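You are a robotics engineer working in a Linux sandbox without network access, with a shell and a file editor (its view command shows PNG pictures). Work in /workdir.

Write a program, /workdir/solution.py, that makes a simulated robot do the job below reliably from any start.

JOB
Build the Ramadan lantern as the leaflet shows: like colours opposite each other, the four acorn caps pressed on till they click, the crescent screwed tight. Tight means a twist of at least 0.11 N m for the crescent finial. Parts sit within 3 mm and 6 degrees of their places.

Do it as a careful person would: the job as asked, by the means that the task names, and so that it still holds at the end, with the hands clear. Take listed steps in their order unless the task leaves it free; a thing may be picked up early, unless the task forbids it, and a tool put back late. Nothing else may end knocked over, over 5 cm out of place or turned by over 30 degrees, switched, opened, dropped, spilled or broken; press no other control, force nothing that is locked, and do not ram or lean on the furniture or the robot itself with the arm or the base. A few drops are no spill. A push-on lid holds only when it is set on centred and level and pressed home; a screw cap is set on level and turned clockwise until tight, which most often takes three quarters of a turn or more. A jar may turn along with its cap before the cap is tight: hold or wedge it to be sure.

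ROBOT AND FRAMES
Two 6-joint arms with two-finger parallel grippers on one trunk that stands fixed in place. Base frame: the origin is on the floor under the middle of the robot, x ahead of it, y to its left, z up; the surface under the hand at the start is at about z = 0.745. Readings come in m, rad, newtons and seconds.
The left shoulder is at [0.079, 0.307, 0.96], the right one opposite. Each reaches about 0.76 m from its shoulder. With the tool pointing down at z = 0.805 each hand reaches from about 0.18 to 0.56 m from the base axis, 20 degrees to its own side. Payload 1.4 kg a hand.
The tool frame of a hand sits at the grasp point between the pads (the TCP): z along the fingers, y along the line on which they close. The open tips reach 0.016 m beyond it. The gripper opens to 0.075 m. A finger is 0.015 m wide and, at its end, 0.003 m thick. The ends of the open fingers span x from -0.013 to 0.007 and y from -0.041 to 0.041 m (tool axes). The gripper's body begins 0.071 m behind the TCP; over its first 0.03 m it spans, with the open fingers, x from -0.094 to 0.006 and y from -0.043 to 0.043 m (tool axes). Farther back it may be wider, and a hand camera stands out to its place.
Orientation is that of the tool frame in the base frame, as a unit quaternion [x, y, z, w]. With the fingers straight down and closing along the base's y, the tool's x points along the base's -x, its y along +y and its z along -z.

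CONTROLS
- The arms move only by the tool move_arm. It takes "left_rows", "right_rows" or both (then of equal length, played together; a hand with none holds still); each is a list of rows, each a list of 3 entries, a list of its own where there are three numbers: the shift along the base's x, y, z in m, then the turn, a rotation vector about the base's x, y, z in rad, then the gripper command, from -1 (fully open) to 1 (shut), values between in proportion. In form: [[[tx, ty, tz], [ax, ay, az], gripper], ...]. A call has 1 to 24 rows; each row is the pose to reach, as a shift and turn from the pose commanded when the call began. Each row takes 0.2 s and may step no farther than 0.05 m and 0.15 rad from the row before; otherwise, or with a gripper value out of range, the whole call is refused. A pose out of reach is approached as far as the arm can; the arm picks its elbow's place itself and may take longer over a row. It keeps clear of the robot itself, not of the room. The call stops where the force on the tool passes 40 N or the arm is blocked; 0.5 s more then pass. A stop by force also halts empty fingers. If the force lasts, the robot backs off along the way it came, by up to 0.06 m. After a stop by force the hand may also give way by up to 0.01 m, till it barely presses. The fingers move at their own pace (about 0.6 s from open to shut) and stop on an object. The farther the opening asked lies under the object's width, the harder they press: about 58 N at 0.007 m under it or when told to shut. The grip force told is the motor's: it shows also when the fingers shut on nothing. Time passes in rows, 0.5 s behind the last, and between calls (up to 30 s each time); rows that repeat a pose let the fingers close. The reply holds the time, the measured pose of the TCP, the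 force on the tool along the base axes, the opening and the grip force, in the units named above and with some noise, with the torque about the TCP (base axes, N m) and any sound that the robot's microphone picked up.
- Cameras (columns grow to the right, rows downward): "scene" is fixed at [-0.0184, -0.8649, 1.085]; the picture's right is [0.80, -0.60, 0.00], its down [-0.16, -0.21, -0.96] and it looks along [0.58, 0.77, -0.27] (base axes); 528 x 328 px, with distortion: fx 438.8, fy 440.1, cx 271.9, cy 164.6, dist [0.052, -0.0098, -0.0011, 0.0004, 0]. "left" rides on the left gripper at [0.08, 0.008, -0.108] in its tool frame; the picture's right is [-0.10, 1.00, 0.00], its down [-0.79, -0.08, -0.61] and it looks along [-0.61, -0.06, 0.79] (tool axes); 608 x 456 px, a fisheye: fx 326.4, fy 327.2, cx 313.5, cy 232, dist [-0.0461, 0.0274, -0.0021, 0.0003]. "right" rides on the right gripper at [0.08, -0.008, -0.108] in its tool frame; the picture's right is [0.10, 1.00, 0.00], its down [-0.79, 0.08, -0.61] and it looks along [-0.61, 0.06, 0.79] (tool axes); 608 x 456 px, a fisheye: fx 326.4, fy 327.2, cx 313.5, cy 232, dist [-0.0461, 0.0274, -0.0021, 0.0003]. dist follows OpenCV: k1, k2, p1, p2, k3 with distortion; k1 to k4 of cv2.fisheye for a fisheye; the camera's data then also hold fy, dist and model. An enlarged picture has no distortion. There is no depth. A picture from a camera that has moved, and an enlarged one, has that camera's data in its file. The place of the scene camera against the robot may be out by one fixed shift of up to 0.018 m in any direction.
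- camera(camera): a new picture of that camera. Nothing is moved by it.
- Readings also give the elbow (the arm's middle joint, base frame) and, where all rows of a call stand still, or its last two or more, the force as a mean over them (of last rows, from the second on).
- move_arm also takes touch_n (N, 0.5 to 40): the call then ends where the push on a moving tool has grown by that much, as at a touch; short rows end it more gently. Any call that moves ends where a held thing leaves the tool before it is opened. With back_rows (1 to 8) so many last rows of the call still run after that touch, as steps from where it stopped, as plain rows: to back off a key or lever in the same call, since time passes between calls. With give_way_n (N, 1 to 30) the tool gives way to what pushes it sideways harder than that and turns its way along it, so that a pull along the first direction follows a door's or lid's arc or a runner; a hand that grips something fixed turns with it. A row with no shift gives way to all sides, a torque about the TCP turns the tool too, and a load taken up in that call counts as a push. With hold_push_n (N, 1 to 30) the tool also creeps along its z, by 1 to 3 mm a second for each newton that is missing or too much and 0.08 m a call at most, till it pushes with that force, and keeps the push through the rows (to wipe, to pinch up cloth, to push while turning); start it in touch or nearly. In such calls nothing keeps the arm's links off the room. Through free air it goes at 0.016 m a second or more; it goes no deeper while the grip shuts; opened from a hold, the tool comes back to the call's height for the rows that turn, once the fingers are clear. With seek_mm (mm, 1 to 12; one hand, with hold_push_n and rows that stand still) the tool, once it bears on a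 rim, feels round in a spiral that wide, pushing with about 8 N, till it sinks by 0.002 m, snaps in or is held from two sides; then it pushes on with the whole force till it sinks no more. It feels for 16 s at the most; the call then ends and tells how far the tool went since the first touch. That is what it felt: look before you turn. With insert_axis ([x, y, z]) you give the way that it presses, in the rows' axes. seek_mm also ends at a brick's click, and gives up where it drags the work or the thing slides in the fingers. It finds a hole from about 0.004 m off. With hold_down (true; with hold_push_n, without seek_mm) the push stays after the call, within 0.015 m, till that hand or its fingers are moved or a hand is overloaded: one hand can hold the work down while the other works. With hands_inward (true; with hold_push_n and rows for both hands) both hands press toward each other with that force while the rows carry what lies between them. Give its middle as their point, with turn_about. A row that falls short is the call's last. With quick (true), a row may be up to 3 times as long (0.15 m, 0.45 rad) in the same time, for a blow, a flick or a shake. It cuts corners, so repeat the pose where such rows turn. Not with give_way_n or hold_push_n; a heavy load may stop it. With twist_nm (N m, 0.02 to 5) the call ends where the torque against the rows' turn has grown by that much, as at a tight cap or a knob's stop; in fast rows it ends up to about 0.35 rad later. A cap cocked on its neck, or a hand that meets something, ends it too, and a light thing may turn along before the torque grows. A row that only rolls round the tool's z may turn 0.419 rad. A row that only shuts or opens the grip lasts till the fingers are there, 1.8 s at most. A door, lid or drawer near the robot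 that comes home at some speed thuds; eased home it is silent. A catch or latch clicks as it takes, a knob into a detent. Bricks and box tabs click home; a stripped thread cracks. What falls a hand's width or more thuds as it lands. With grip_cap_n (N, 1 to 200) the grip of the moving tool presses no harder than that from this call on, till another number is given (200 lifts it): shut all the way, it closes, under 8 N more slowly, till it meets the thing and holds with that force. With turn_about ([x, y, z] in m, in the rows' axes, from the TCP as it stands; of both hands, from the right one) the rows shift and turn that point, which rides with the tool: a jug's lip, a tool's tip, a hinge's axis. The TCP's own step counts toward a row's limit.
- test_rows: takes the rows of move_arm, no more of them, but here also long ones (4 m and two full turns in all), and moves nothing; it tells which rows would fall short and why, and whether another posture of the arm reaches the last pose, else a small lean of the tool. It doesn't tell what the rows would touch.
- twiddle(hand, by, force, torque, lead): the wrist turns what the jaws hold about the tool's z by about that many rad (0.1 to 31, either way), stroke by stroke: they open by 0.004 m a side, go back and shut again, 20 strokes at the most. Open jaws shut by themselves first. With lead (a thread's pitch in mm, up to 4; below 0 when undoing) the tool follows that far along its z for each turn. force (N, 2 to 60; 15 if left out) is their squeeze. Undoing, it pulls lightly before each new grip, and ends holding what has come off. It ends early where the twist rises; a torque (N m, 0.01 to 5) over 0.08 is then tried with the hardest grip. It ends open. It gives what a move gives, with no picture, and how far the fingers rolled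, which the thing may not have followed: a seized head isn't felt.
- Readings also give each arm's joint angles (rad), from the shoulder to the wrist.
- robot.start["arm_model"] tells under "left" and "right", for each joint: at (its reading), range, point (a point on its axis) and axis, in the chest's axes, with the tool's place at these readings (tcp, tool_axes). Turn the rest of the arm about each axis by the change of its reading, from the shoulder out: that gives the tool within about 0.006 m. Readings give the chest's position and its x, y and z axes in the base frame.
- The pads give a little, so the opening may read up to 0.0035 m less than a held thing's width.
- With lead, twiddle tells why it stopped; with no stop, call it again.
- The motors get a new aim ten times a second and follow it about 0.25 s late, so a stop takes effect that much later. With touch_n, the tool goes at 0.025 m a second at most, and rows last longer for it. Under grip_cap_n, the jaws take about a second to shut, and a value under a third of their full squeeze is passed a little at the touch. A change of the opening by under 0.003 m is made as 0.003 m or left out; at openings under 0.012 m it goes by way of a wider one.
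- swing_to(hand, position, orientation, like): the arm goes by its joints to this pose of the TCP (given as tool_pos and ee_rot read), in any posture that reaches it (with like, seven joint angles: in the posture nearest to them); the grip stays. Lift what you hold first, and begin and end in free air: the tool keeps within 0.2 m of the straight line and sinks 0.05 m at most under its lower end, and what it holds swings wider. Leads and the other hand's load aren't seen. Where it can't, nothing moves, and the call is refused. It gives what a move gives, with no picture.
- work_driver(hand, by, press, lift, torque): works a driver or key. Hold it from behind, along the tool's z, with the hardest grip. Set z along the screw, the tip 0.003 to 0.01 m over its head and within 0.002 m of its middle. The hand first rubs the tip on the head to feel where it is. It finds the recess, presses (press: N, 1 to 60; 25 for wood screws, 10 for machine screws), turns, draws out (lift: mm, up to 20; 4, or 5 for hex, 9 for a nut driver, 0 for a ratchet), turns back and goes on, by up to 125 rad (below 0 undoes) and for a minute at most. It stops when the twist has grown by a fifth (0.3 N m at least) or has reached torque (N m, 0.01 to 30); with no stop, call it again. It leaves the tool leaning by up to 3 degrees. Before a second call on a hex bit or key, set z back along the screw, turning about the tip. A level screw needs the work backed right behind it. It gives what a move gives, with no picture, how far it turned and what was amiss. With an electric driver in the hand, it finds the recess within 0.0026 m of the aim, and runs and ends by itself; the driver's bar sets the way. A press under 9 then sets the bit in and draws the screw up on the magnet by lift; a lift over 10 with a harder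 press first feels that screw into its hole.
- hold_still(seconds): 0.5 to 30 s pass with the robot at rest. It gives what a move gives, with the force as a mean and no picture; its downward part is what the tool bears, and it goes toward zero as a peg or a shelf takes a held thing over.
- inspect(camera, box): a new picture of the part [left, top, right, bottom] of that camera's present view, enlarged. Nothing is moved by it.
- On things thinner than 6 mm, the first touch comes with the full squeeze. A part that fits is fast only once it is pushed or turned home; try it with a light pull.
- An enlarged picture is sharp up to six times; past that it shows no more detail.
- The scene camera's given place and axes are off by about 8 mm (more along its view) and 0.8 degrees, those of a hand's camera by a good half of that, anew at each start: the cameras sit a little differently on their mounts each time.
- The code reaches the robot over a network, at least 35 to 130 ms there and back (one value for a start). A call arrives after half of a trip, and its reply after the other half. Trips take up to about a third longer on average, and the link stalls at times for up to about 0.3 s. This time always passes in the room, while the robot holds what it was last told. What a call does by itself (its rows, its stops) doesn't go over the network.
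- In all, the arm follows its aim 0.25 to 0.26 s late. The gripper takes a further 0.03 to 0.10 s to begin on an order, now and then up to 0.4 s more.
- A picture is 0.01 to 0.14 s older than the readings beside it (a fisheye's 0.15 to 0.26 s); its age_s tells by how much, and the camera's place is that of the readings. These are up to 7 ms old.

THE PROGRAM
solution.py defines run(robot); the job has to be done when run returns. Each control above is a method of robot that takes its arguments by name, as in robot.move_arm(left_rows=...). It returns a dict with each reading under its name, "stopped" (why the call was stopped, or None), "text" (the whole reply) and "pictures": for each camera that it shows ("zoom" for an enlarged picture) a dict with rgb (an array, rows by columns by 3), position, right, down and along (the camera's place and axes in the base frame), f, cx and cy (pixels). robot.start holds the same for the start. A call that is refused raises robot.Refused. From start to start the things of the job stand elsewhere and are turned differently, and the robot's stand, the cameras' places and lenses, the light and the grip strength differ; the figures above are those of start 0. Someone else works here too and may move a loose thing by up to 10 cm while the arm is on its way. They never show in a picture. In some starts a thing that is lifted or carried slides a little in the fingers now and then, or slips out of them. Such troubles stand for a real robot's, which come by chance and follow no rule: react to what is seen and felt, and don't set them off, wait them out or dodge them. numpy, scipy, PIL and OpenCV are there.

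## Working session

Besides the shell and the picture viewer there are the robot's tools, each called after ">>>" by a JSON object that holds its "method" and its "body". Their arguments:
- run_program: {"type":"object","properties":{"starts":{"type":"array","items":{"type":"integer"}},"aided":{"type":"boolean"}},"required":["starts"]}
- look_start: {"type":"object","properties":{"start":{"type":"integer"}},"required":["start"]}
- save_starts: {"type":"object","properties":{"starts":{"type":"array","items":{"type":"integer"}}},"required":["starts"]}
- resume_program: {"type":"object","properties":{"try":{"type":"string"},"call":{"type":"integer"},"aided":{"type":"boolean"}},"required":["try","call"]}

Start 0 reads:
t: 0.0
left_tool_pos: [0.2913, 0.413, 0.9649]
left_ee_rot: [-0.001, 1.0, 0.005, -0.006]
left_ft_force: [0.2, -0.6, 0.3]
left_moment: [0.02, 0.0, -0.02]
left_grip_width: 0.0749
left_grip_force: 0.0
left_joint angles: [-0.382, 0.106, 0.0, 1.775, 1.269, 1.583, -0.38]
left_elbow: [0.105, 0.3181, 1.2232]
right_tool_pos: [0.3112, -0.2427, 1.0187]
right_ee_rot: [0.0, 1.0, 0.004, 0.003]
right_ft_force: [0.4, 0.4, 0.2]
right_moment: [0.0, 0.0, 0.02]
right_grip_width: 0.0749
right_grip_force: 0.1
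right_joint angles: [0.188, 0.113, 0.0, 1.552, 1.471, 1.564, 0.188]
right_elbow: [0.1092, -0.2912, 1.2219]
chest position: [-0.0003, -0.0, 0.9602]
chest axes: [[1.0, -0.0002, 0.0], [0.0002, 1.0, 0.0], [0.0, 0.0, 1.0]]
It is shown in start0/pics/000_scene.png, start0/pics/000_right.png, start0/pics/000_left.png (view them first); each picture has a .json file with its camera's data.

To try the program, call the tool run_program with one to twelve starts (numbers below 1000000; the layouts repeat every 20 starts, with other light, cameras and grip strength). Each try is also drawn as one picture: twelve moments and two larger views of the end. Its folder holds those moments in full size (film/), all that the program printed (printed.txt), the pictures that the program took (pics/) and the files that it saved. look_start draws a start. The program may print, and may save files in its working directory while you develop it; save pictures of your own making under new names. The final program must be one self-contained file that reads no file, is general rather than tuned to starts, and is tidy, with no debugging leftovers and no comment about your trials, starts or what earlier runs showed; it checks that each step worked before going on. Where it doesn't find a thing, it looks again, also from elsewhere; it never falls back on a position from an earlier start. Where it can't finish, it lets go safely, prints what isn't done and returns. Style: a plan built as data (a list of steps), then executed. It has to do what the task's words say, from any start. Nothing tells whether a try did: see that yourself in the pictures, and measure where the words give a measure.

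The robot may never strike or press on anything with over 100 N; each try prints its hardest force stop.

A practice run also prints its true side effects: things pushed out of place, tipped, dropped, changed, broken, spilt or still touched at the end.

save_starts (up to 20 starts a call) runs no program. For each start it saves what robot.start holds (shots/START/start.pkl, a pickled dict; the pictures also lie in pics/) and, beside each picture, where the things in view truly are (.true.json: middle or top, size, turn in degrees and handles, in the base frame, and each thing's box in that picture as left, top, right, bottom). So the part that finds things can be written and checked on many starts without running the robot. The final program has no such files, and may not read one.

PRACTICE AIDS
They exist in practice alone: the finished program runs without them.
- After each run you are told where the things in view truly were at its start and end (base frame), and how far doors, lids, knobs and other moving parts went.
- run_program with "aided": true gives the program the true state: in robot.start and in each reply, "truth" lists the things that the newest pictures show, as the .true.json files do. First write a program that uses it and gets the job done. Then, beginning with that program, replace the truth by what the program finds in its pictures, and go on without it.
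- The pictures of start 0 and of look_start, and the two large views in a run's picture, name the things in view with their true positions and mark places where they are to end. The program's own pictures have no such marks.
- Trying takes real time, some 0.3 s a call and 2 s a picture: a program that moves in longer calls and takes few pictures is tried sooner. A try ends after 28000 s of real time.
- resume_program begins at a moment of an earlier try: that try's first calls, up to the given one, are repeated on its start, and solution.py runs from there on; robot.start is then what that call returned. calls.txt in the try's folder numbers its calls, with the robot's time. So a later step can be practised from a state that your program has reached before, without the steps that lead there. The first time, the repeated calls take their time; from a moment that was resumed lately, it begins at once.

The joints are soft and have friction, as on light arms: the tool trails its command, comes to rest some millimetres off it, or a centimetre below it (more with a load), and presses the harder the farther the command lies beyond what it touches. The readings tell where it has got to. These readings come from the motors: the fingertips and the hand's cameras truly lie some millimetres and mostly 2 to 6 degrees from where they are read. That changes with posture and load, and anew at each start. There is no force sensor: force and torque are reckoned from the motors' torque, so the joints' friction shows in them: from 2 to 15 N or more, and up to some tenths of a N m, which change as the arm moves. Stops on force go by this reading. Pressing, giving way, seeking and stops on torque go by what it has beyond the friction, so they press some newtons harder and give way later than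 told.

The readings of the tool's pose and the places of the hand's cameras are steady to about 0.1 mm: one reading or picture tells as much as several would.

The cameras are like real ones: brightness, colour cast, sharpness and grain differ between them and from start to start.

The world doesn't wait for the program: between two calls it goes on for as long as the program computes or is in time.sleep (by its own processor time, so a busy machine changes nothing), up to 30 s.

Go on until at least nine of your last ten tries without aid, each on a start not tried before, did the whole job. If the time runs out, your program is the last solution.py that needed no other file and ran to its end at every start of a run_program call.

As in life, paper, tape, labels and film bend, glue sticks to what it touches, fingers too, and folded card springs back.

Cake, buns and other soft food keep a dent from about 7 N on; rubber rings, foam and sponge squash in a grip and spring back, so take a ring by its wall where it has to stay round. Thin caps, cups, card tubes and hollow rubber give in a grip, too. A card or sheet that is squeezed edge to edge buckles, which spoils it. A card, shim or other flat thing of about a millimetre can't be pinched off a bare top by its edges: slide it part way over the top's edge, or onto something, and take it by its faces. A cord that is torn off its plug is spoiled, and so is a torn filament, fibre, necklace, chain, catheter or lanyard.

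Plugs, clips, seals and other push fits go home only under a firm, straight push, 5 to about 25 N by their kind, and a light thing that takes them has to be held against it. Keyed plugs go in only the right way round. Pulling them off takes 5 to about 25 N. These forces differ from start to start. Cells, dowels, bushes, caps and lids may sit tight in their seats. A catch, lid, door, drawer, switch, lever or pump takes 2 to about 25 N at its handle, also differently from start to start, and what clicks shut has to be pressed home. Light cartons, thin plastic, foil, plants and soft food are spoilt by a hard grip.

```bash
cd /workdir; ls -laR . | head -50; cat start0/pics/*.json; nproc; free -g; python3 -c "import cv2, scipy, numpy, sys; print(cv2.__version__, scipy.__version__, numpy.__version__, sys.version)"; pip list 2>/dev/null
```

```text
.:
total 16
drwxr-xr-x  4 agent agent 4096 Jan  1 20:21 .
drwxr-xr-x 22 root  root  4096 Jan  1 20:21 ..
drwxr-xr-x  2 agent agent 4096 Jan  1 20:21 pics
drwxr-xr-x  3 agent agent 4096 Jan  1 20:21 start0

./pics:
total 8
drwxr-xr-x 2 agent agent 4096 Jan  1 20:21 .
drwxr-xr-x 4 agent agent 4096 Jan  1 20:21 ..

./start0:
total 12
drwxr-xr-x 3 agent agent 4096 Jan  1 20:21 .
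drwxr-xr-x 4 agent agent 4096 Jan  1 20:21 ..
drwxr-xr-x 2 agent agent 4096 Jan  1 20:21 pics

./start0/pics:
total 1072
drwxr-xr-x 2 agent agent   4096 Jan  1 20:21 .
drwxr-xr-x 3 agent agent   4096 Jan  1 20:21 ..
-rw-r--r-- 1 agent agent    274 Jan  1  1970 000_left.json
-rw-r--r-- 1 agent agent 424209 Jan  1  1970 000_left.png
-rw-r--r-- 1 agent agent    275 Jan  1  1970 000_right.json
-rw-r--r-- 1 agent agent 368906 Jan  1  1970 000_right.png
-rw-r--r-- 1 agent agent    276 Jan  1  1970 000_scene.json
-rw-r--r-- 1 agent agent 275787 Jan  1  1970 000_scene.png
{"position": [0.2117, 0.4197, 1.075], "right": [0.097, 0.9953, 0.0062], "down": [0.7939, -0.0812, 0.6025], "along": [0.6003, -0.0535, -0.7981], "f": 326.4, "cx": 313.5, "cy": 232.0, "fy": 327.2, "dist": [-0.0461, 0.0274, -0.0021, 0.0003], "model": "fisheye", "age_s": 0.213}{"position": [0.2309, -0.2526, 1.1259], "right": [-0.0968, 0.9953, 0.0065], "down": [0.7837, 0.0721, 0.617], "along": [0.6136, 0.0649, -0.7869], "f": 326.4, "cx": 313.5, "cy": 232.0, "fy": 327.2, "dist": [-0.0461, 0.0274, -0.0021, 0.0003], "model": "fisheye", "age_s": 0.214}{"position": [-0.0184, -0.8649, 1.085], "right": [0.8013, -0.5983, 0.0], "down": [-0.1606, -0.215, -0.9633], "along": [0.5764, 0.7719, -0.2684], "f": 438.8, "cx": 271.9, "cy": 164.6, "fy": 440.1, "dist": [0.052, -0.0098, -0.0011, 0.0004, 0], "model": "radial", "age_s": 0.038}2
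               total        used        free      shared  buff/cache   available
Mem:               3           0           3           0           0           3
Swap:              0           0           0
4.12.0 1.16.1 2.3.5 3.13.15 (main, Aug  5 2026, 12:25:43) [GCC 15.3.0]
```

View /workdir/start0/pics/000_scene.png

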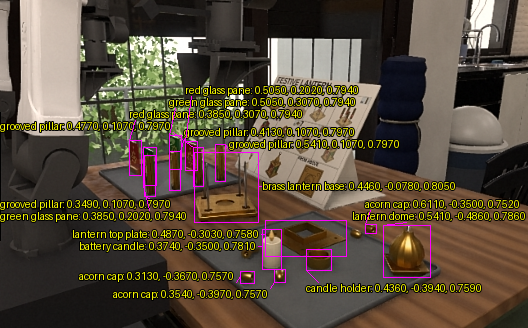

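View /workdir/start0/pics/000_right.png

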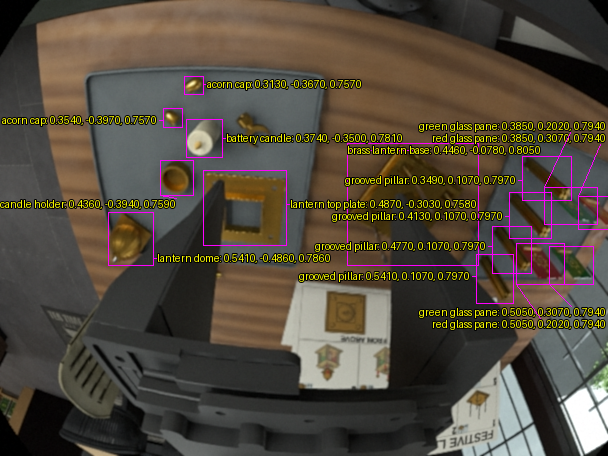

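View /workdir/start0/pics/000_left.png

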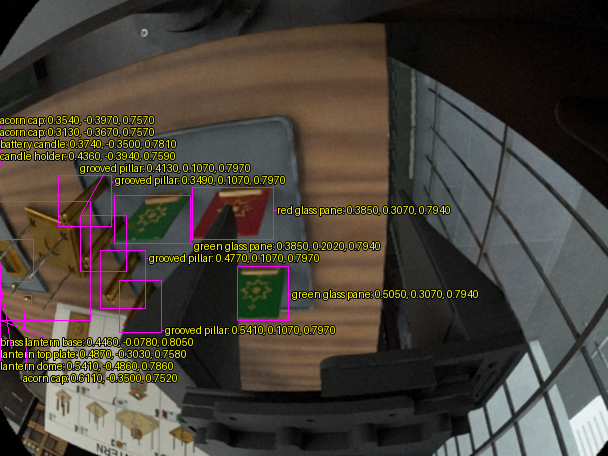

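>>> {"method": "save_starts", "body": {"starts": [0,1,2,3,4,5,6,7,8,9,10,11,12,13,14,15,16,17,18,19]}}

```text
shots/0: start.pkl, pics/000_scene.true.json, pics/000_right.true.json, pics/000_left.true.json
shots/1: start.pkl, pics/000_scene.true.json, pics/000_right.true.json, pics/000_left.true.json
shots/2: start.pkl, pics/000_scene.true.json, pics/000_right.true.json, pics/000_left.true.json
shots/3: start.pkl, pics/000_scene.true.json, pics/000_right.true.json, pics/000_left.true.json
shots/4: start.pkl, pics/000_scene.true.json, pics/000_right.true.json, pics/000_left.true.json
shots/5: start.pkl, pics/000_scene.true.json, pics/000_right.true.json, pics/000_left.true.json
shots/6: start.pkl, pics/000_scene.true.json, pics/000_right.true.json, pics/000_left.true.json
shots/7: start.pkl, pics/000_scene.true.json, pics/000_right.true.json, pics/000_left.true.json
shots/8: start.pkl, pics/000_scene.true.json, pics/000_right.true.json, pics/000_left.true.json
shots/9: start.pkl, pics/000_scene.true.json, pics/000_right.true.json, pics/000_left.true.json
shots/10: start.pkl, pics/000_scene.true.json, pics/000_right.true.json, pics/000_left.true.json
shots/11: start.pkl, pics/000_scene.true.json, pics/000_right.true.json, pics/000_left.true.json
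shots/12: start.pkl, pics/000_scene.true.json, pics/000_right.true.json, pics/000_left.true.json
shots/13: start.pkl, pics/000_scene.true.json, pics/000_right.true.json, pics/000_left.true.json
shots/14: start.pkl, pics/000_scene.true.json, pics/000_right.true.json, pics/000_left.true.json
shots/15: start.pkl, pics/000_scene.true.json, pics/000_right.true.json, pics/000_left.true.json
shots/16: start.pkl, pics/000_scene.true.json, pics/000_right.true.json, pics/000_left.true.json
shots/17: start.pkl, pics/000_scene.true.json, pics/000_right.true.json, pics/000_left.true.json
shots/18: start.pkl, pics/000_scene.true.json, pics/000_right.true.json, pics/000_left.true.json
shots/19: start.pkl, pics/000_scene.true.json, pics/000_right.true.json, pics/000_left.true.json
```

>>> {"method": "look_start", "body": {"start": 1}}

```text
t: 0.0
left_tool_pos: [0.2661, 0.4596, 1.0228]
left_ee_rot: [-0.003, 1.0, 0.006, 0.0]
left_ft_force: [0.2, 1.0, -0.4]
left_moment: [0.03, -0.02, 0.01]
left_grip_width: 0.075
left_grip_force: 0.0
left_joint angles: [-0.562, 0.099, 0.0, 1.55, 1.485, 1.581, -0.559]
left_elbow: [0.0989, 0.325, 1.223]
right_tool_pos: [0.31, -0.1213, 1.0003]
right_ee_rot: [0.0, 1.0, 0.005, -0.001]
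right_ft_force: [0.3, -0.7, 0.4]
right_moment: [-0.01, 0.01, 0.0]
right_grip_width: 0.075
right_grip_force: 0.1
right_joint angles: [0.543, 0.278, 0.0, 1.426, 1.433, 1.562, 0.543]
right_elbow: [0.139, -0.2519, 1.2139]
chest position: [0.0, -0.0001, 0.9601]
chest axes: [[1.0, -0.0002, 0.0], [0.0002, 1.0, 0.0], [0.0, 0.0, 1.0]]
pictures: runs/002_start1/pics/000_scene.png, runs/002_start1/pics/000_right.png, runs/002_start1/pics/000_left.png
```

```bash
cd /workdir; for c in scene right left; do python3 -c "
import json,sys
d=json.load(open('shots/0/pics/000_$c.true.json'))
print(type(d))
if isinstance(d,list):
  for x in d: print(x)
else: print(d)
"; done; python3 -c "
import pickle
d=pickle.load(open('shots/0/start.pkl','rb'))
for k,v in d.items():
  if k=='pictures':
    for c in v: print(c,{a:(b if a!='rgb' else b.shape) for a,b in v[c].items()})
  else: print(k,repr(v))
"
```

```text
<class 'dict'>
{'time_s': 0.0, 'things': [{'name': 'brass lantern base', 'centre': [0.446, -0.078, 0.805], 'size': [0.124, 0.124, 0.119], 'yaw': -113.0, 'tilt': 0, 'foot_top_z': [0.745, 0.864], 'box': [194, 152, 258, 222]}, {'name': 'grooved pillar', 'centre': [0.349, 0.107, 0.797], 'size': [0.016, 0.016, 0.095], 'yaw': -90.0, 'tilt': 0, 'foot_top_z': [0.75, 0.845], 'box': [144, 155, 155, 196]}, {'name': 'grooved pillar', 'centre': [0.413, 0.107, 0.797], 'size': [0.016, 0.016, 0.095], 'yaw': -90.0, 'tilt': 0, 'foot_top_z': [0.75, 0.845], 'box': [169, 151, 180, 190]}, {'name': 'grooved pillar', 'centre': [0.477, 0.107, 0.797], 'size': [0.016, 0.016, 0.095], 'yaw': -90.0, 'tilt': 0, 'foot_top_z': [0.75, 0.845], 'box': [193, 147, 203, 186]}, {'name': 'grooved pillar', 'centre': [0.541, 0.107, 0.797], 'size': [0.016, 0.016, 0.095], 'yaw': -90.0, 'tilt': 0, 'foot_top_z': [0.75, 0.845], 'box':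 [215, 144, 225, 181]}, {'name': 'red glass pane', 'centre': [0.385, 0.307, 0.794], 'size': [0.069, 0.003, 0.089], 'yaw': -90.0, 'tilt': 0, 'foot_top_z': [0.75, 0.839], 'box': [129, 140, 141, 175]}, {'name': 'green glass pane', 'centre': [0.385, 0.202, 0.794], 'size': [0.069, 0.003, 0.089], 'yaw': -90.0, 'tilt': 0, 'foot_top_z': [0.75, 0.839], 'box': [143, 147, 156, 185]}, {'name': 'green glass pane', 'centre': [0.505, 0.307, 0.794], 'size': [0.069, 0.003, 0.089], 'yaw': -90.0, 'tilt': 0, 'foot_top_z': [0.75, 0.839], 'box': [169, 135, 181, 169]}, {'name': 'red glass pane', 'centre': [0.505, 0.202, 0.794], 'size': [0.069, 0.003, 0.089], 'yaw': -90.0, 'tilt': 0, 'foot_top_z': [0.75, 0.839], 'box': [185, 141, 197, 170]}, {'name': 'candle holder', 'centre': [0.436, -0.394, 0.759], 'size': [0.04, 0.04, 0.018], 'yaw': 167.0, 'tilt': 0, 'foot_top_z': [0.75, 0.768], 'box': [306, 249, 331, 270]}, {'name': 'battery candle', 'centre': [0.374, -0.35, 0.781], 'size': [0.03, 0.03, 0.062], 'yaw': 69.0, 'tilt': 0, 'foot_top_z': [0.75, 0.812], 'box': [262, 229, 281, 269]}, {'name': 'lantern top plate', 'centre': [0.487, -0.303, 0.758], 'size': [0.108, 0.108, 0.016], 'yaw': -90.0, 'tilt': 0, 'foot_top_z': [0.75, 0.766], 'box': [265, 220, 346, 256]}, {'name': 'lantern dome', 'centre': [0.541, -0.486, 0.786], 'size': [0.058, 0.058, 0.073], 'yaw': -128.0, 'tilt': 0, 'foot_top_z': [0.75, 0.823], 'box': [383, 225, 430, 277]}, {'name': 'acorn cap', 'centre': [0.313, -0.367, 0.757], 'size': [0.015, 0.015, 0.019], 'yaw': 33.0, 'tilt': 90, 'foot_top_z': [0.748, 0.766], 'box': [240, 271, 254, 283]}, {'name': 'acorn cap', 'centre': [0.354, -0.397, 0.757], 'size': [0.015, 0.015, 0.019], 'yaw': 136.0, 'tilt': 90, 'foot_top_z': [0.748, 0.766], 'box': [274, 269, 285, 282]}, {'name': 'acorn cap', 'centre':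 [0.611, -0.35, 0.752], 'size': [0.015, 0.015, 0.019], 'yaw': 13.0, 'tilt': 90, 'foot_top_z': [0.745, 0.76], 'box': [365, 224, 376, 233]}]}
<class 'dict'>
{'time_s': 0.0, 'things': [{'name': 'brass lantern base', 'centre': [0.446, -0.078, 0.805], 'size': [0.124, 0.124, 0.119], 'yaw': -113.0, 'tilt': 0, 'foot_top_z': [0.745, 0.864], 'box': [347, 143, 478, 265]}, {'name': 'grooved pillar', 'centre': [0.349, 0.107, 0.797], 'size': [0.016, 0.016, 0.095], 'yaw': -90.0, 'tilt': 0, 'foot_top_z': [0.75, 0.845], 'box': [522, 156, 571, 200]}, {'name': 'grooved pillar', 'centre': [0.413, 0.107, 0.797], 'size': [0.016, 0.016, 0.095], 'yaw': -90.0, 'tilt': 0, 'foot_top_z': [0.75, 0.845], 'box': [509, 192, 551, 238]}, {'name': 'grooved pillar', 'centre': [0.477, 0.107, 0.797], 'size': [0.016, 0.016, 0.095], 'yaw': -90.0, 'tilt': 0, 'foot_top_z': [0.75, 0.845], 'box': [492, 226, 531, 273]}, {'name': 'grooved pillar', 'centre': [0.541, 0.107, 0.797], 'size': [0.016, 0.016, 0.095], 'yaw': -90.0, 'tilt': 0, 'foot_top_z': [0.75, 0.845], 'box': [476, 254, 513, 303]}, {'name': 'red glass pane', 'centre': [0.385, 0.307, 0.794], 'size': [0.069, 0.003, 0.089], 'yaw': -90.0, 'tilt': 0, 'foot_top_z': [0.75, 0.839], 'box': [578, 196, 623, 229]}, {'name': 'green glass pane', 'centre': [0.385, 0.202, 0.794], 'size': [0.069, 0.003, 0.089], 'yaw': -90.0, 'tilt': 0, 'foot_top_z': [0.75, 0.839], 'box': [544, 187, 597, 224]}, {'name': 'green glass pane', 'centre': [0.505, 0.307, 0.794], 'size': [0.069, 0.003, 0.089], 'yaw': -90.0, 'tilt': 0, 'foot_top_z': [0.75, 0.839], 'box': [549, 246, 593, 284]}, {'name': 'red glass pane', 'centre': [0.505, 0.202, 0.794], 'size': [0.069, 0.003, 0.089], 'yaw': -90.0, 'tilt': 0, 'foot_top_z': [0.75, 0.839], 'box': [516, 243, 564, 284]}, {'name': 'candle holder', 'centre':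 [0.436, -0.394, 0.759], 'size': [0.04, 0.04, 0.018], 'yaw': 167.0, 'tilt': 0, 'foot_top_z': [0.75, 0.768], 'box': [160, 160, 193, 195]}, {'name': 'battery candle', 'centre': [0.374, -0.35, 0.781], 'size': [0.03, 0.03, 0.062], 'yaw': 69.0, 'tilt': 0, 'foot_top_z': [0.75, 0.812], 'box': [186, 119, 222, 157]}, {'name': 'lantern top plate', 'centre': [0.487, -0.303, 0.758], 'size': [0.108, 0.108, 0.016], 'yaw': -90.0, 'tilt': 0, 'foot_top_z': [0.75, 0.766], 'box': [203, 170, 286, 245]}, {'name': 'lantern dome', 'centre': [0.541, -0.486, 0.786], 'size': [0.058, 0.058, 0.073], 'yaw': -128.0, 'tilt': 0, 'foot_top_z': [0.75, 0.823], 'box': [108, 212, 153, 265]}, {'name': 'acorn cap', 'centre': [0.313, -0.367, 0.757], 'size': [0.015, 0.015, 0.019], 'yaw': 33.0, 'tilt': 90, 'foot_top_z': [0.748, 0.766], 'box': [184, 76, 203, 94]}, {'name': 'acorn cap', 'centre': [0.354, -0.397, 0.757], 'size': [0.015, 0.015, 0.019], 'yaw': 136.0, 'tilt': 90, 'foot_top_z': [0.748, 0.766], 'box': [163, 108, 182, 127]}, {'name': 'acorn cap', 'centre': [0.611, -0.35, 0.752], 'size': [0.015, 0.015, 0.019], 'yaw': 13.0, 'tilt': 90, 'foot_top_z': [0.745, 0.76]}]}
<class 'dict'>
{'time_s': 0.0, 'things': [{'name': 'brass lantern base', 'centre': [0.446, -0.078, 0.805], 'size': [0.124, 0.124, 0.119], 'yaw': -113.0, 'tilt': 0, 'foot_top_z': [0.745, 0.864], 'box': [-3, 201, 90, 320]}, {'name': 'grooved pillar', 'centre': [0.349, 0.107, 0.797], 'size': [0.016, 0.016, 0.095], 'yaw': -90.0, 'tilt': 0, 'foot_top_z': [0.75, 0.845], 'box': [58, 175, 111, 226]}, {'name': 'grooved pillar', 'centre': [0.413, 0.107, 0.797], 'size': [0.016, 0.016, 0.095], 'yaw': -90.0, 'tilt': 0, 'foot_top_z': [0.75, 0.845], 'box': [80, 215, 126, 271]}, {'name': 'grooved pillar', 'centre': [0.477, 0.107, 0.797], 'size': [0.016, 0.016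, 0.095], 'yaw': -90.0, 'tilt': 0, 'foot_top_z': [0.75, 0.845], 'box': [100, 250, 145, 308]}, {'name': 'grooved pillar', 'centre': [0.541, 0.107, 0.797], 'size': [0.016, 0.016, 0.095], 'yaw': -90.0, 'tilt': 0, 'foot_top_z': [0.75, 0.845], 'box': [119, 280, 161, 332]}, {'name': 'red glass pane', 'centre': [0.385, 0.307, 0.794], 'size': [0.069, 0.003, 0.089], 'yaw': -90.0, 'tilt': 0, 'foot_top_z': [0.75, 0.839], 'box': [192, 187, 273, 239]}, {'name': 'green glass pane', 'centre': [0.385, 0.202, 0.794], 'size': [0.069, 0.003, 0.089], 'yaw': -90.0, 'tilt': 0, 'foot_top_z': [0.75, 0.839], 'box': [114, 195, 190, 243]}, {'name': 'green glass pane', 'centre': [0.505, 0.307, 0.794], 'size': [0.069, 0.003, 0.089], 'yaw': -90.0, 'tilt': 0, 'foot_top_z': [0.75, 0.839], 'box': [237, 266, 288, 320]}, {'name': 'red glass pane', 'centre': [0.505, 0.202, 0.794], 'size': [0.069, 0.003, 0.089], 'yaw': -90.0, 'tilt': 0, 'foot_top_z': [0.75, 0.839]}, {'name': 'candle holder', 'centre': [0.436, -0.394, 0.759], 'size': [0.04, 0.04, 0.018], 'yaw': 167.0, 'tilt': 0, 'foot_top_z': [0.75, 0.768], 'box': [-26, 236, -11, 255]}, {'name': 'battery candle', 'centre': [0.374, -0.35, 0.781], 'size': [0.03, 0.03, 0.062], 'yaw': 69.0, 'tilt': 0, 'foot_top_z': [0.75, 0.812], 'box': [-39, 214, -18, 237]}, {'name': 'lantern top plate', 'centre': [0.487, -0.303, 0.758], 'size': [0.108, 0.108, 0.016], 'yaw': -90.0, 'tilt': 0, 'foot_top_z': [0.75, 0.766], 'box': [-11, 239, 33, 281]}, {'name': 'lantern dome', 'centre': [0.541, -0.486, 0.786], 'size': [0.058, 0.058, 0.073], 'yaw': -128.0, 'tilt': 0, 'foot_top_z': [0.75, 0.823], 'box': [-27, 264, 0, 300]}, {'name': 'acorn cap', 'centre': [0.313, -0.367, 0.757], 'size': [0.015, 0.015, 0.019], 'yaw': 33.0, 'tilt': 90, 'foot_top_z': [0.748, 0.766], 'box': [-42, 194, -35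, 204]}, {'name': 'acorn cap', 'centre': [0.354, -0.397, 0.757], 'size': [0.015, 0.015, 0.019], 'yaw': 136.0, 'tilt': 90, 'foot_top_z': [0.748, 0.766], 'box': [-38, 211, -30, 221]}, {'name': 'acorn cap', 'centre': [0.611, -0.35, 0.752], 'size': [0.015, 0.015, 0.019], 'yaw': 13.0, 'tilt': 90, 'foot_top_z': [0.745, 0.76], 'box': [23, 295, 31, 303]}]}
stopped None
text 't: 0.0\nleft_tool_pos: [0.2913, 0.413, 0.9649]\nleft_ee_rot: [-0.001, 1.0, 0.005, -0.006]\nleft_ft_force: [0.2, -0.6, 0.3]\nleft_moment: [0.02, 0.0, -0.02]\nleft_grip_width: 0.0749\nleft_grip_force: 0.0\nleft_joint angles: [-0.382, 0.106, 0.0, 1.775, 1.269, 1.583, -0.38]\nleft_elbow: [0.105, 0.3181, 1.2232]\nright_tool_pos: [0.3112, -0.2427, 1.0187]\nright_ee_rot: [0.0, 1.0, 0.004, 0.003]\nright_ft_force: [0.4, 0.4, 0.2]\nright_moment: [0.0, 0.0, 0.02]\nright_grip_width: 0.0749\nright_grip_force: 0.1\nright_joint angles: [0.188, 0.113, 0.0, 1.552, 1.471, 1.564, 0.188]\nright_elbow: [0.1092, -0.2912, 1.2219]\nchest position: [-0.0003, -0.0, 0.9602]\nchest axes: [[1.0, -0.0002, 0.0], [0.0002, 1.0, 0.0], [0.0, 0.0, 1.0]]'
t 0.0
left_tool_pos [0.2913, 0.413, 0.9649]
left_ee_rot [-0.001, 1.0, 0.005, -0.006]
left_ft_force [0.2, -0.6, 0.3]
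left_moment [0.02, 0.0, -0.02]
left_grip_width 0.0749
left_grip_force 0.0
left_joint angles [-0.382, 0.106, 0.0, 1.775, 1.269, 1.583, -0.38]
left_elbow [0.105, 0.3181, 1.2232]
right_tool_pos [0.3112, -0.2427, 1.0187]
right_ee_rot [0.0, 1.0, 0.004, 0.003]
right_ft_force [0.4, 0.4, 0.2]
right_moment [0.0, 0.0, 0.02]
right_grip_width 0.0749
right_grip_force 0.1
right_joint angles [0.188, 0.113, 0.0, 1.552, 1.471, 1.564, 0.188]
right_elbow [0.1092, -0.2912, 1.2219]
chest position [-0.0003, -0.0, 0.9602]
chest axes [[1.0, -0.0002, 0.0], [0.0002, 1.0, 0.0], [0.0, 0.0, 1.0]]
scene {'position': array([-0.0184, -0.8649,  1.085 ]), 'right': array([ 0.8013, -0.5983,  0.    ]), 'down': array([-0.1606, -0.215 , -0.9633]), 'along': array([ 0.5764,  0.7719, -0.2684]), 'f': 438.8, 'cx': 271.9, 'cy': 164.6, 'fy': 440.1, 'dist': array([ 0.052 , -0.0098, -0.0011,  0.0004,  0.    ]), 'model': 'radial', 'age_s': 0.038, 'rgb': (328, 528, 3)}
right {'position': array([ 0.2309, -0.2526,  1.1259]), 'right': array([-0.0968,  0.9953,  0.0065]), 'down': array([0.7837, 0.0721, 0.617 ]), 'along': array([ 0.6136,  0.0649, -0.7869]), 'f': 326.4, 'cx': 313.5, 'cy': 232.0, 'fy': 327.2, 'dist': array([-0.0461,  0.0274, -0.0021,  0.0003]), 'model': 'fisheye', 'age_s': 0.214, 'rgb': (456, 608, 3)}
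left {'position': array([0.2117, 0.4197, 1.075 ]), 'right': array([0.097 , 0.9953, 0.0062]), 'down': array([ 0.7939, -0.0812,  0.6025]), 'along': array([ 0.6003, -0.0535, -0.7981]), 'f': 326.4, 'cx': 313.5, 'cy': 232.0, 'fy': 327.2, 'dist': array([-0.0461,  0.0274, -0.0021,  0.0003]), 'model': 'fisheye', 'age_s': 0.213, 'rgb': (456, 608, 3)}
arm_model {'left': {'at': [-0.3824, 0.10612, 0.0, 1.77587, 1.26833, 1.58336, -0.38031], 'range': [[-2.58309, 3.01942], [-1.53589, 2.05949], [0.0, 0.0], [0.03491, 3.05433], [-1.53589, 1.53589], [0.03491, 3.10669], [-2.05949, 2.05949]], 'point': [[0.06, 0.3, -0.0409], [0.0786, 0.3074, 0.0], [0.0786, 0.3074, 0.0], [0.1045, 0.3179, 0.2625], [0.3379, 0.4118, 0.2446], [0.374, 0.4263, 0.1703], [0.3369, 0.4118, 0.1354]], 'axis': [[0.0, 0.0, -1.0], [-0.3732, 0.9278, 0.0], [0.0, 0.0, 0.0], [-0.3732, 0.9278, 0.0], [-0.3732, 0.9278, 0.0], [0.9277, 0.3732, -0.0087], [0.0128, -0.0085, 0.9999]], 'slides': [False, False, False, False, False, False, False], 'tcp': [0.2912, 0.4129, 0.0049], 'tool_axes': [[-0.9999, -0.0021, 0.0128], [-0.002, 1.0, 0.0085], [-0.0128, 0.0085, -0.9999]]}, 'right': {'at': [0.18815, 0.11275, 0.0, 1.55195, 1.47061, 1.56347, 0.1878], 'range': [[-2.58309, 3.01942], [-1.53589, 2.05949], [0.0, 0.0], [0.03491, 3.05433], [-1.53589, 1.53589], [0.03491, 3.10669], [-2.05949, 2.05949]], 'point': [[0.06, -0.3, -0.0409], [0.0796, -0.2962, 0.0], [0.0796, -0.2962, 0.0], [0.1088, -0.2907, 0.2623], [0.354, -0.244, 0.2991], [0.3932, -0.2365, 0.2253], [0.3546, -0.2436, 0.1898]], 'axis': [[0.0, 0.0, 1.0], [-0.1871, 0.9823, 0.0], [0.0, 0.0, 0.0], [-0.1871, 0.9823, 0.0], [-0.1871, 0.9823, 0.0], [-0.9823, -0.1871, -0.0062], [0.0047, 0.0084, -1.0]], 'slides': [False, False, False, False, False, False, False], 'tcp': [0.3112, -0.2425, 0.0586], 'tool_axes':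 [[-1.0, -0.0004, -0.0047], [-0.0005, 1.0, 0.0084], [0.0047, 0.0084, -1.0]]}}
```

View /workdir/runs/002_start1/pics/000_scene.png

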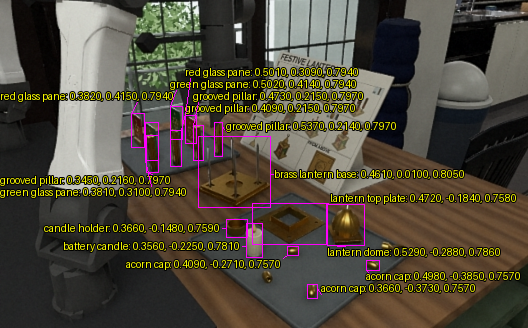

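```bash
cd /workdir; cat > /tmp/summ.py <<'E'
import json,pickle,numpy as np
for s in range(20):
    seen={}
    for c in ['scene','right','left']:
        d=json.load(open(f'shots/{s}/pics/000_{c}.true.json'))
        for t in d['things']:
            seen[(t['name'],tuple(t['centre']))]=t
    st=pickle.load(open(f'shots/{s}/start.pkl','rb'))
    print('==',s,'L',np.round(st['left_tool_pos'],2),'R',np.round(st['right_tool_pos'],2),'cam',np.round(st['pictures']['scene']['position'],2))
    out=[]
    for (n,c),t in seen.items():
        k={'brass lantern base':'BASE','grooved pillar':'pil','red glass pane':'red','green glass pane':'grn','candle holder':'hold','battery candle':'cand','lantern top plate':'top','lantern dome':'dome','acorn cap':'cap'}.get(n,n)
        if k in('pil',):
            if any(o.startswith('pil') for o in out): continue
        out.append(f"{k}({c[0]*1000:.0f},{c[1]*1000:.0f},{c[2]*1000:.0f}|{t['yaw']:.0f}"+(f",t{t['tilt']}" if t['tilt'] else '')+')')
    print(' '.join(out))
E
python3 /tmp/summ.py
```

```text
== 0 L [0.29 0.41 0.96] R [ 0.31 -0.24  1.02] cam [-0.02 -0.86  1.08]
BASE(446,-78,805|-113) pil(349,107,797|-90) red(385,307,794|-90) grn(385,202,794|-90) grn(505,307,794|-90) red(505,202,794|-90) hold(436,-394,759|167) cand(374,-350,781|69) top(487,-303,758|-90) dome(541,-486,786|-128) cap(313,-367,757|33,t90) cap(354,-397,757|136,t90) cap(611,-350,752|13,t90)
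== 1 L [0.27 0.46 1.02] R [ 0.31 -0.12  1.  ] cam [ 0.01 -0.74  1.21]
BASE(461,10,805|-74) pil(345,216,797|-90) red(382,415,794|-90) grn(381,310,794|-90) grn(502,414,794|-90) red(501,309,794|-90) hold(366,-148,759|-14) cand(356,-225,781|-42) top(472,-184,758|-84) dome(529,-288,786|150) cap(366,-373,757|-140,t90) cap(409,-271,757|149,t90) cap(498,-385,757|-5,t90)
== 2 L [0.23 0.49 0.97] R [ 0.29 -0.43  0.96] cam [0.15 0.18 1.81]
BASE(485,102,805|-65) pil(391,317,797|-93) red(438,515,794|-93) grn(432,410,794|-93) grn(557,508,794|-93) red(552,404,794|-93) hold(439,-145,759|-31) cand(372,-166,781|-64) top(545,-93,758|-90) dome(565,-208,786|-90) cap(595,-284,757|121,t90) cap(451,-85,757|121,t90) cap(370,-301,757|-115,t90)
== 3 L [0.29 0.41 0.97] R [ 0.32 -0.23  1.02] cam [ 0.17 -0.91  1.13]
BASE(403,-68,805|-97) pil(297,123,797|-92) red(339,322,794|-92) grn(336,217,794|-92) grn(459,318,794|-92) red(456,213,794|-92) hold(347,-261,759|45) cand(397,-401,781|-75) top(445,-293,758|-90) dome(467,-460,786|28) cap(295,-381,757|44,t90) cap(565,-405,752|-8,t90) cap(308,-316,757|-94,t90)
== 4 L [0.35 0.19 0.97] R [ 0.27 -0.07  1.  ] cam [ 0.24 -0.8   1.07]
BASE(450,57,805|-107) pil(299,257,797|-90) red(335,457,794|-90) grn(335,352,794|-90) grn(455,457,794|-90) red(455,352,794|-90) hold(292,-134,759|86) cand(352,-91,781|-136) top(443,-148,758|-92) dome(493,-284,786|52) cap(313,-289,757|-121,t90) cap(322,-352,757|158,t90) cap(286,-226,757|136,t90)
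== 5 L [0.29 0.41 0.97] R [ 0.3  -0.26  0.97] cam [ 0.   -0.45  1.65]
BASE(454,-94,805|-100) pil(357,119,797|-91) red(397,318,794|-91) grn(395,213,794|-91) grn(517,316,794|-91) red(515,211,794|-91) hold(351,-267,759|-86) cand(382,-351,781|-41) top(487,-287,758|-86) dome(516,-400,786|-86) cap(437,-368,757|127,t90) cap(385,-414,757|-155,t90) cap(331,-472,757|11,t90)
== 6 L [0.27 0.45 0.97] R [ 0.3  -0.14  0.97] cam [-0.14 -0.44  1.94]
BASE(413,35,805|-65) pil(349,207,797|-90) red(385,407,794|-90) grn(385,302,794|-90) grn(505,407,794|-90) red(505,302,794|-90) hold(323,-320,759|7) cand(504,-405,781|-178) top(439,-204,758|-4) dome(430,-319,786|-160) cap(529,-205,757|-77,t90) cap(558,-275,757|-128,t90) cap(565,-349,757|3,t90)
== 7 L [0.28 0.44 0.99] R [ 0.35 -0.19  0.97] cam [ 0.13 -0.15  1.83]
BASE(384,-44,805|-104) pil(299,161,797|-91) red(339,360,794|-91) grn(337,255,794|-91) grn(459,358,794|-91) red(457,253,794|-91) hold(289,-218,759|-115) cand(326,-413,781|157) top(408,-220,758|-87) dome(470,-349,786|-87) cap(408,-373,757|81,t90) cap(406,-439,757|90,t90) cap(483,-414,757|-82,t90)
== 8 L [0.32 0.09 0.97] R [ 0.3  -0.15  0.97] cam [-0.01 -0.82  1.07]
BASE(423,8,805|-104) pil(299,157,797|-90) red(335,357,794|-90) grn(335,252,794|-90) grn(455,357,794|-90) red(455,252,794|-90) hold(290,-221,759|-94) cand(275,-429,781|166) top(422,-261,758|-94) dome(468,-376,786|48) cap(368,-348,757|160,t90) cap(348,-231,757|3,t90) cap(384,-383,757|138,t90)
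== 9 L [0.25 0.48 1.  ] R [ 0.32 -0.09  0.97] cam [ 0.13 -0.04  1.78]
BASE(446,106,805|-60) pil(291,266,797|-93) red(337,464,794|-93) grn(332,359,794|-93) grn(457,458,794|-93) red(451,353,794|-93) hold(310,-113,759|-90) cand(347,-183,781|122) top(445,-143,758|-90) dome(496,-278,786|-90) cap(285,-201,757|-24,t90) cap(581,-305,752|-62,t90) cap(269,-101,757|133,t90)
== 10 L [0.25 0.48 0.97] R [ 0.31 -0.11  0.97] cam [-0.05 -0.64  1.8 ]
BASE(526,111,805|-76) pil(394,273,797|-93) red(441,470,794|-93) grn(435,365,794|-93) grn(561,463,794|-93) red(555,359,794|-93) hold(383,-125,759|-174) cand(378,-269,781|49) top(533,-169,758|-92) dome(577,-285,786|-115) cap(433,-340,757|146,t90) cap(488,-340,757|-95,t90) cap(665,-200,752|31,t90)
== 11 L [0.24 0.5  0.97] R [ 0.29 -0.43  1.  ] cam [0.23 0.08 1.84]
BASE(503,124,805|-68) pil(400,305,797|-88) red(430,506,794|-88) grn(433,401,794|-88) grn(550,509,794|-88) red(553,404,794|-88) hold(397,-45,759|26) cand(460,-101,781|15) top(559,-75,758|-4) dome(603,-251,786|30) cap(445,-303,757|20,t90) cap(489,-240,757|117,t90) cap(398,-180,757|-11,t90)
== 12 L [0.27 0.45 0.96] R [ 0.29 -0.17  1.03] cam [-0.03 -0.72  1.15]
BASE(431,-8,805|-110) pil(353,223,797|-91) red(394,422,794|-91) grn(392,318,794|-91) grn(514,420,794|-91) red(511,315,794|-91) hold(325,-153,759|107) cand(365,-245,781|18) top(476,-224,758|30) dome(528,-343,786|6) cap(473,-328,757|26,t90) cap(325,-288,757|-170,t90) cap(365,-341,757|-76,t90)
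== 13 L [0.31 0.25 1.03] R [ 0.27 -0.02  0.97] cam [-0.12 -0.93  1.33]
BASE(400,106,805|-94) pil(302,305,797|-89) red(333,506,794|-89) grn(336,401,794|-89) grn(453,509,794|-89) red(456,404,794|-89) hold(305,-56,759|-89) cand(336,-158,781|146) top(468,-87,758|-179) dome(464,-197,786|-89) cap(272,-266,757|4,t90) cap(403,-183,757|78,t90) cap(465,-268,757|-48,t90)
== 14 L [0.31 0.13 1.  ] R [ 0.27 -0.44  0.96] cam [0.16 0.21 1.78]
BASE(424,96,805|-91) pil(299,257,797|-90) red(335,457,794|-90) grn(335,352,794|-90) grn(455,457,794|-90) red(455,352,794|-90) hold(342,-119,759|35) cand(337,-184,781|-53) top(450,-114,758|178) dome(460,-248,786|-88) cap(399,-234,757|44,t90) cap(414,-309,757|-107,t90) cap(561,-329,752|1,t90)
== 15 L [0.26 0.47 0.97] R [ 0.32 -0.11  0.97] cam [ 0.13 -0.24  2.09]
BASE(428,-8,805|-84) pil(349,207,797|-90) red(385,407,794|-90) grn(385,302,794|-90) grn(505,407,794|-90) red(505,302,794|-90) hold(391,-150,759|92) cand(370,-211,781|86) top(494,-186,758|-91) dome(511,-301,786|-91) cap(454,-275,757|136,t90) cap(442,-334,757|25,t90) cap(320,-334,757|-155,t90)
== 16 L [0.34 0.21 0.97] R [ 0.31 -0.13  0.97] cam [-0.   -0.61  1.92]
BASE(437,86,805|-92) pil(299,257,797|-90) red(335,457,794|-90) grn(335,352,794|-90) grn(455,457,794|-90) red(455,352,794|-90) hold(288,-132,759|-83) cand(379,-262,781|-94) top(417,-139,758|93) dome(384,-323,786|-84) cap(483,-303,757|-138,t90) cap(469,-251,757|18,t90) cap(523,-285,757|-38,t90)
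== 17 L [0.24 0.49 0.97] R [ 0.28 -0.44  1.  ] cam [ 0.21 -0.1   1.81]
BASE(473,92,805|-73) pil(349,257,797|-90) red(385,457,794|-90) grn(385,352,794|-90) grn(505,457,794|-90) red(505,352,794|-90) hold(330,-256,759|99) cand(611,-272,776|72) top(475,-154,758|-92) dome(484,-256,786|-5) cap(599,-318,752|13,t90) cap(416,-335,757|-59,t90) cap(391,-234,757|-172,t90)
== 18 L [0.3  0.41 0.96] R [ 0.29 -0.26  1.01] cam [-0.21 -0.55  1.88]
BASE(489,-96,805|-66) pil(349,117,797|-91) red(389,316,794|-91) grn(387,211,794|-91) grn(509,314,794|-91) red(507,209,794|-91) hold(356,-293,759|27) cand(355,-348,781|-88) top(488,-298,758|-88) dome(513,-412,786|-88) cap(344,-386,757|48,t90) cap(383,-439,757|-163,t90) cap(452,-491,757|-10,t90)
== 19 L [0.31 0.25 1.  ] R [ 0.29 -0.42  1.  ] cam [0.01 0.31 2.12]
BASE(444,152,805|-83) pil(351,317,797|-90) red(386,518,794|-90) grn(387,413,794|-90) grn(506,518,794|-90) red(507,413,794|-90) hold(381,-112,759|-173) cand(364,-194,781|87) top(489,-112,758|-87) dome(515,-225,786|-87) cap(443,-260,757|-170,t90) cap(332,-270,757|142,t90) cap(450,-296,757|-72,t90)
```

```bash
cd /workdir; cat > solution.py <<'E'
import numpy as np
def run(robot):
    print(robot.start.keys())
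    for box in ([260,60,390,210],[260,60,390,135],[260,130,390,210],[185,145,275,230],[120,130,230,205],[235,210,350,290],[350,210,440,290]):
        r=robot.inspect(camera='scene',box=box)
        print(r['text'], r['pictures']['zoom']['rgb'].shape)
E
```

```text
(no output)
```

>>> {"method": "run_program", "body": {"starts": [0], "aided": true}}

```text
start 0: the program ran to its end; ended at 1 s after 7 calls; force stops 0; side effects: none; picture: runs/003_start0/film.png
truly, at the start (base frame, m): brass lantern base middle [0.446, -0.078, 0.805], turned -113.0 degrees; grooved pillar middle [0.349, 0.107, 0.797], turned -90.0 degrees; grooved pillar middle [0.413, 0.107, 0.797], turned -90.0 degrees; grooved pillar middle [0.477, 0.107, 0.797], turned -90.0 degrees; grooved pillar middle [0.541, 0.107, 0.797], turned -90.0 degrees; red glass pane middle [0.385, 0.307, 0.794], turned -90.0 degrees; green glass pane middle [0.385, 0.202, 0.794], turned -90.0 degrees; green glass pane middle [0.505, 0.307, 0.794], turned -90.0 degrees; red glass pane middle [0.505, 0.202, 0.794], turned -90.0 degrees; candle holder middle [0.436, -0.394, 0.759], turned 167.0 degrees; battery candle middle [0.374, -0.35, 0.781], turned 69.0 degrees; lantern top plate middle [0.487, -0.303, 0.758], turned -90.0 degrees; lantern dome middle [0.541, -0.486, 0.786], turned -128.0 degrees; acorn cap middle [0.313, -0.367, 0.757], turned 33.0 degrees; acorn cap middle [0.354, -0.397, 0.757], turned 136.0 degrees; acorn cap middle [0.611, -0.35, 0.752], turned 13.0 degrees
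truly, at the end (base frame, m): brass lantern base middle [0.446, -0.078, 0.805], turned -113.0 degrees; grooved pillar middle [0.349, 0.107, 0.797], turned -90.0 degrees; grooved pillar middle [0.413, 0.107, 0.797], turned -90.0 degrees; grooved pillar middle [0.477, 0.107, 0.797], turned -90.0 degrees; grooved pillar middle [0.541, 0.107, 0.797], turned -90.0 degrees; red glass pane middle [0.385, 0.307, 0.794], turned -90.0 degrees; green glass pane middle [0.385, 0.202, 0.794], turned -90.0 degrees; green glass pane middle [0.505, 0.307, 0.794], turned -90.0 degrees; red glass pane middle [0.505, 0.202, 0.794], turned -90.0 degrees; candle holder middle [0.436, -0.394, 0.759], turned 167.0 degrees; battery candle middle [0.374, -0.35, 0.781], turned 69.0 degrees; lantern top plate middle [0.487, -0.303, 0.758], turned -90.0 degrees; lantern dome middle [0.541, -0.486, 0.786], turned -128.0 degrees; acorn cap middle [0.313, -0.367, 0.757], turned 33.0 degrees; acorn cap middle [0.354, -0.397, 0.757], turned 136.0 degrees; acorn cap middle [0.611, -0.35, 0.752], turned 13.0 degrees
dict_keys(['stopped', 'text', 't', 'left_tool_pos', 'left_ee_rot', 'left_ft_force', 'left_moment', 'left_grip_width', 'left_grip_force', 'left_joint angles', 'left_elbow', 'right_tool_pos', 'right_ee_rot', 'right_ft_force', 'right_moment', 'right_grip_width', 'right_grip_force', 'right_joint angles', 'right_elbow', 'chest position', 'chest axes', 'truth', 'pictures', 'arm_model'])
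2.20 times; it has an f, cx and cy of its own (328, 528, 3)
4.08 times; it has an f, cx and cy of its own (328, 528, 3)
4.08 times; it has an f, cx and cy of its own (328, 528, 3)
3.88 times; it has an f, cx and cy of its own (328, 528, 3)
4.40 times; it has an f, cx and cy of its own (328, 528, 3)
4.14 times; it has an f, cx and cy of its own (328, 528, 3)
4.13 times; it has an f, cx and cy of its own (328, 528, 3)
```

```bash
cd /workdir; ls runs/003_start0 runs/003_start0/*; python3 -c "
from PIL import Image
import glob
f=sorted(glob.glob('runs/003_start0/pics/*zoom*.png'))
ims=[Image.open(x) for x in f]
W=Image.new('RGB',(528*2,328*4))
for i,m in enumerate(ims): W.paste(m,((i%2)*528,(i//2)*328))
W.save('/tmp/m.png')"
```

```text
runs/003_start0/calls.txt
runs/003_start0/film.png
runs/003_start0/printed.txt
runs/003_start0/solution.py

runs/003_start0:
calls.txt
film
film.png
pics
printed.txt
solution.py

runs/003_start0/film:
00_0s.png
01_0s.png
02_0s.png
03_0s.png
04_0s.png
05_0s.png
06_1s.png
07_1s.png
08_1s.png
09_1s.png
10_1s.png
11_1s.png

runs/003_start0/pics:
000_left.json
000_left.png
000_right.json
000_right.png
000_scene.json
000_scene.png
001_zoom.json
001_zoom.png
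002_zoom.json
002_zoom.png
003_zoom.json
003_zoom.png
004_zoom.json
004_zoom.png
005_zoom.json
005_zoom.png
006_zoom.json
006_zoom.png
007_zoom.json
007_zoom.png
```

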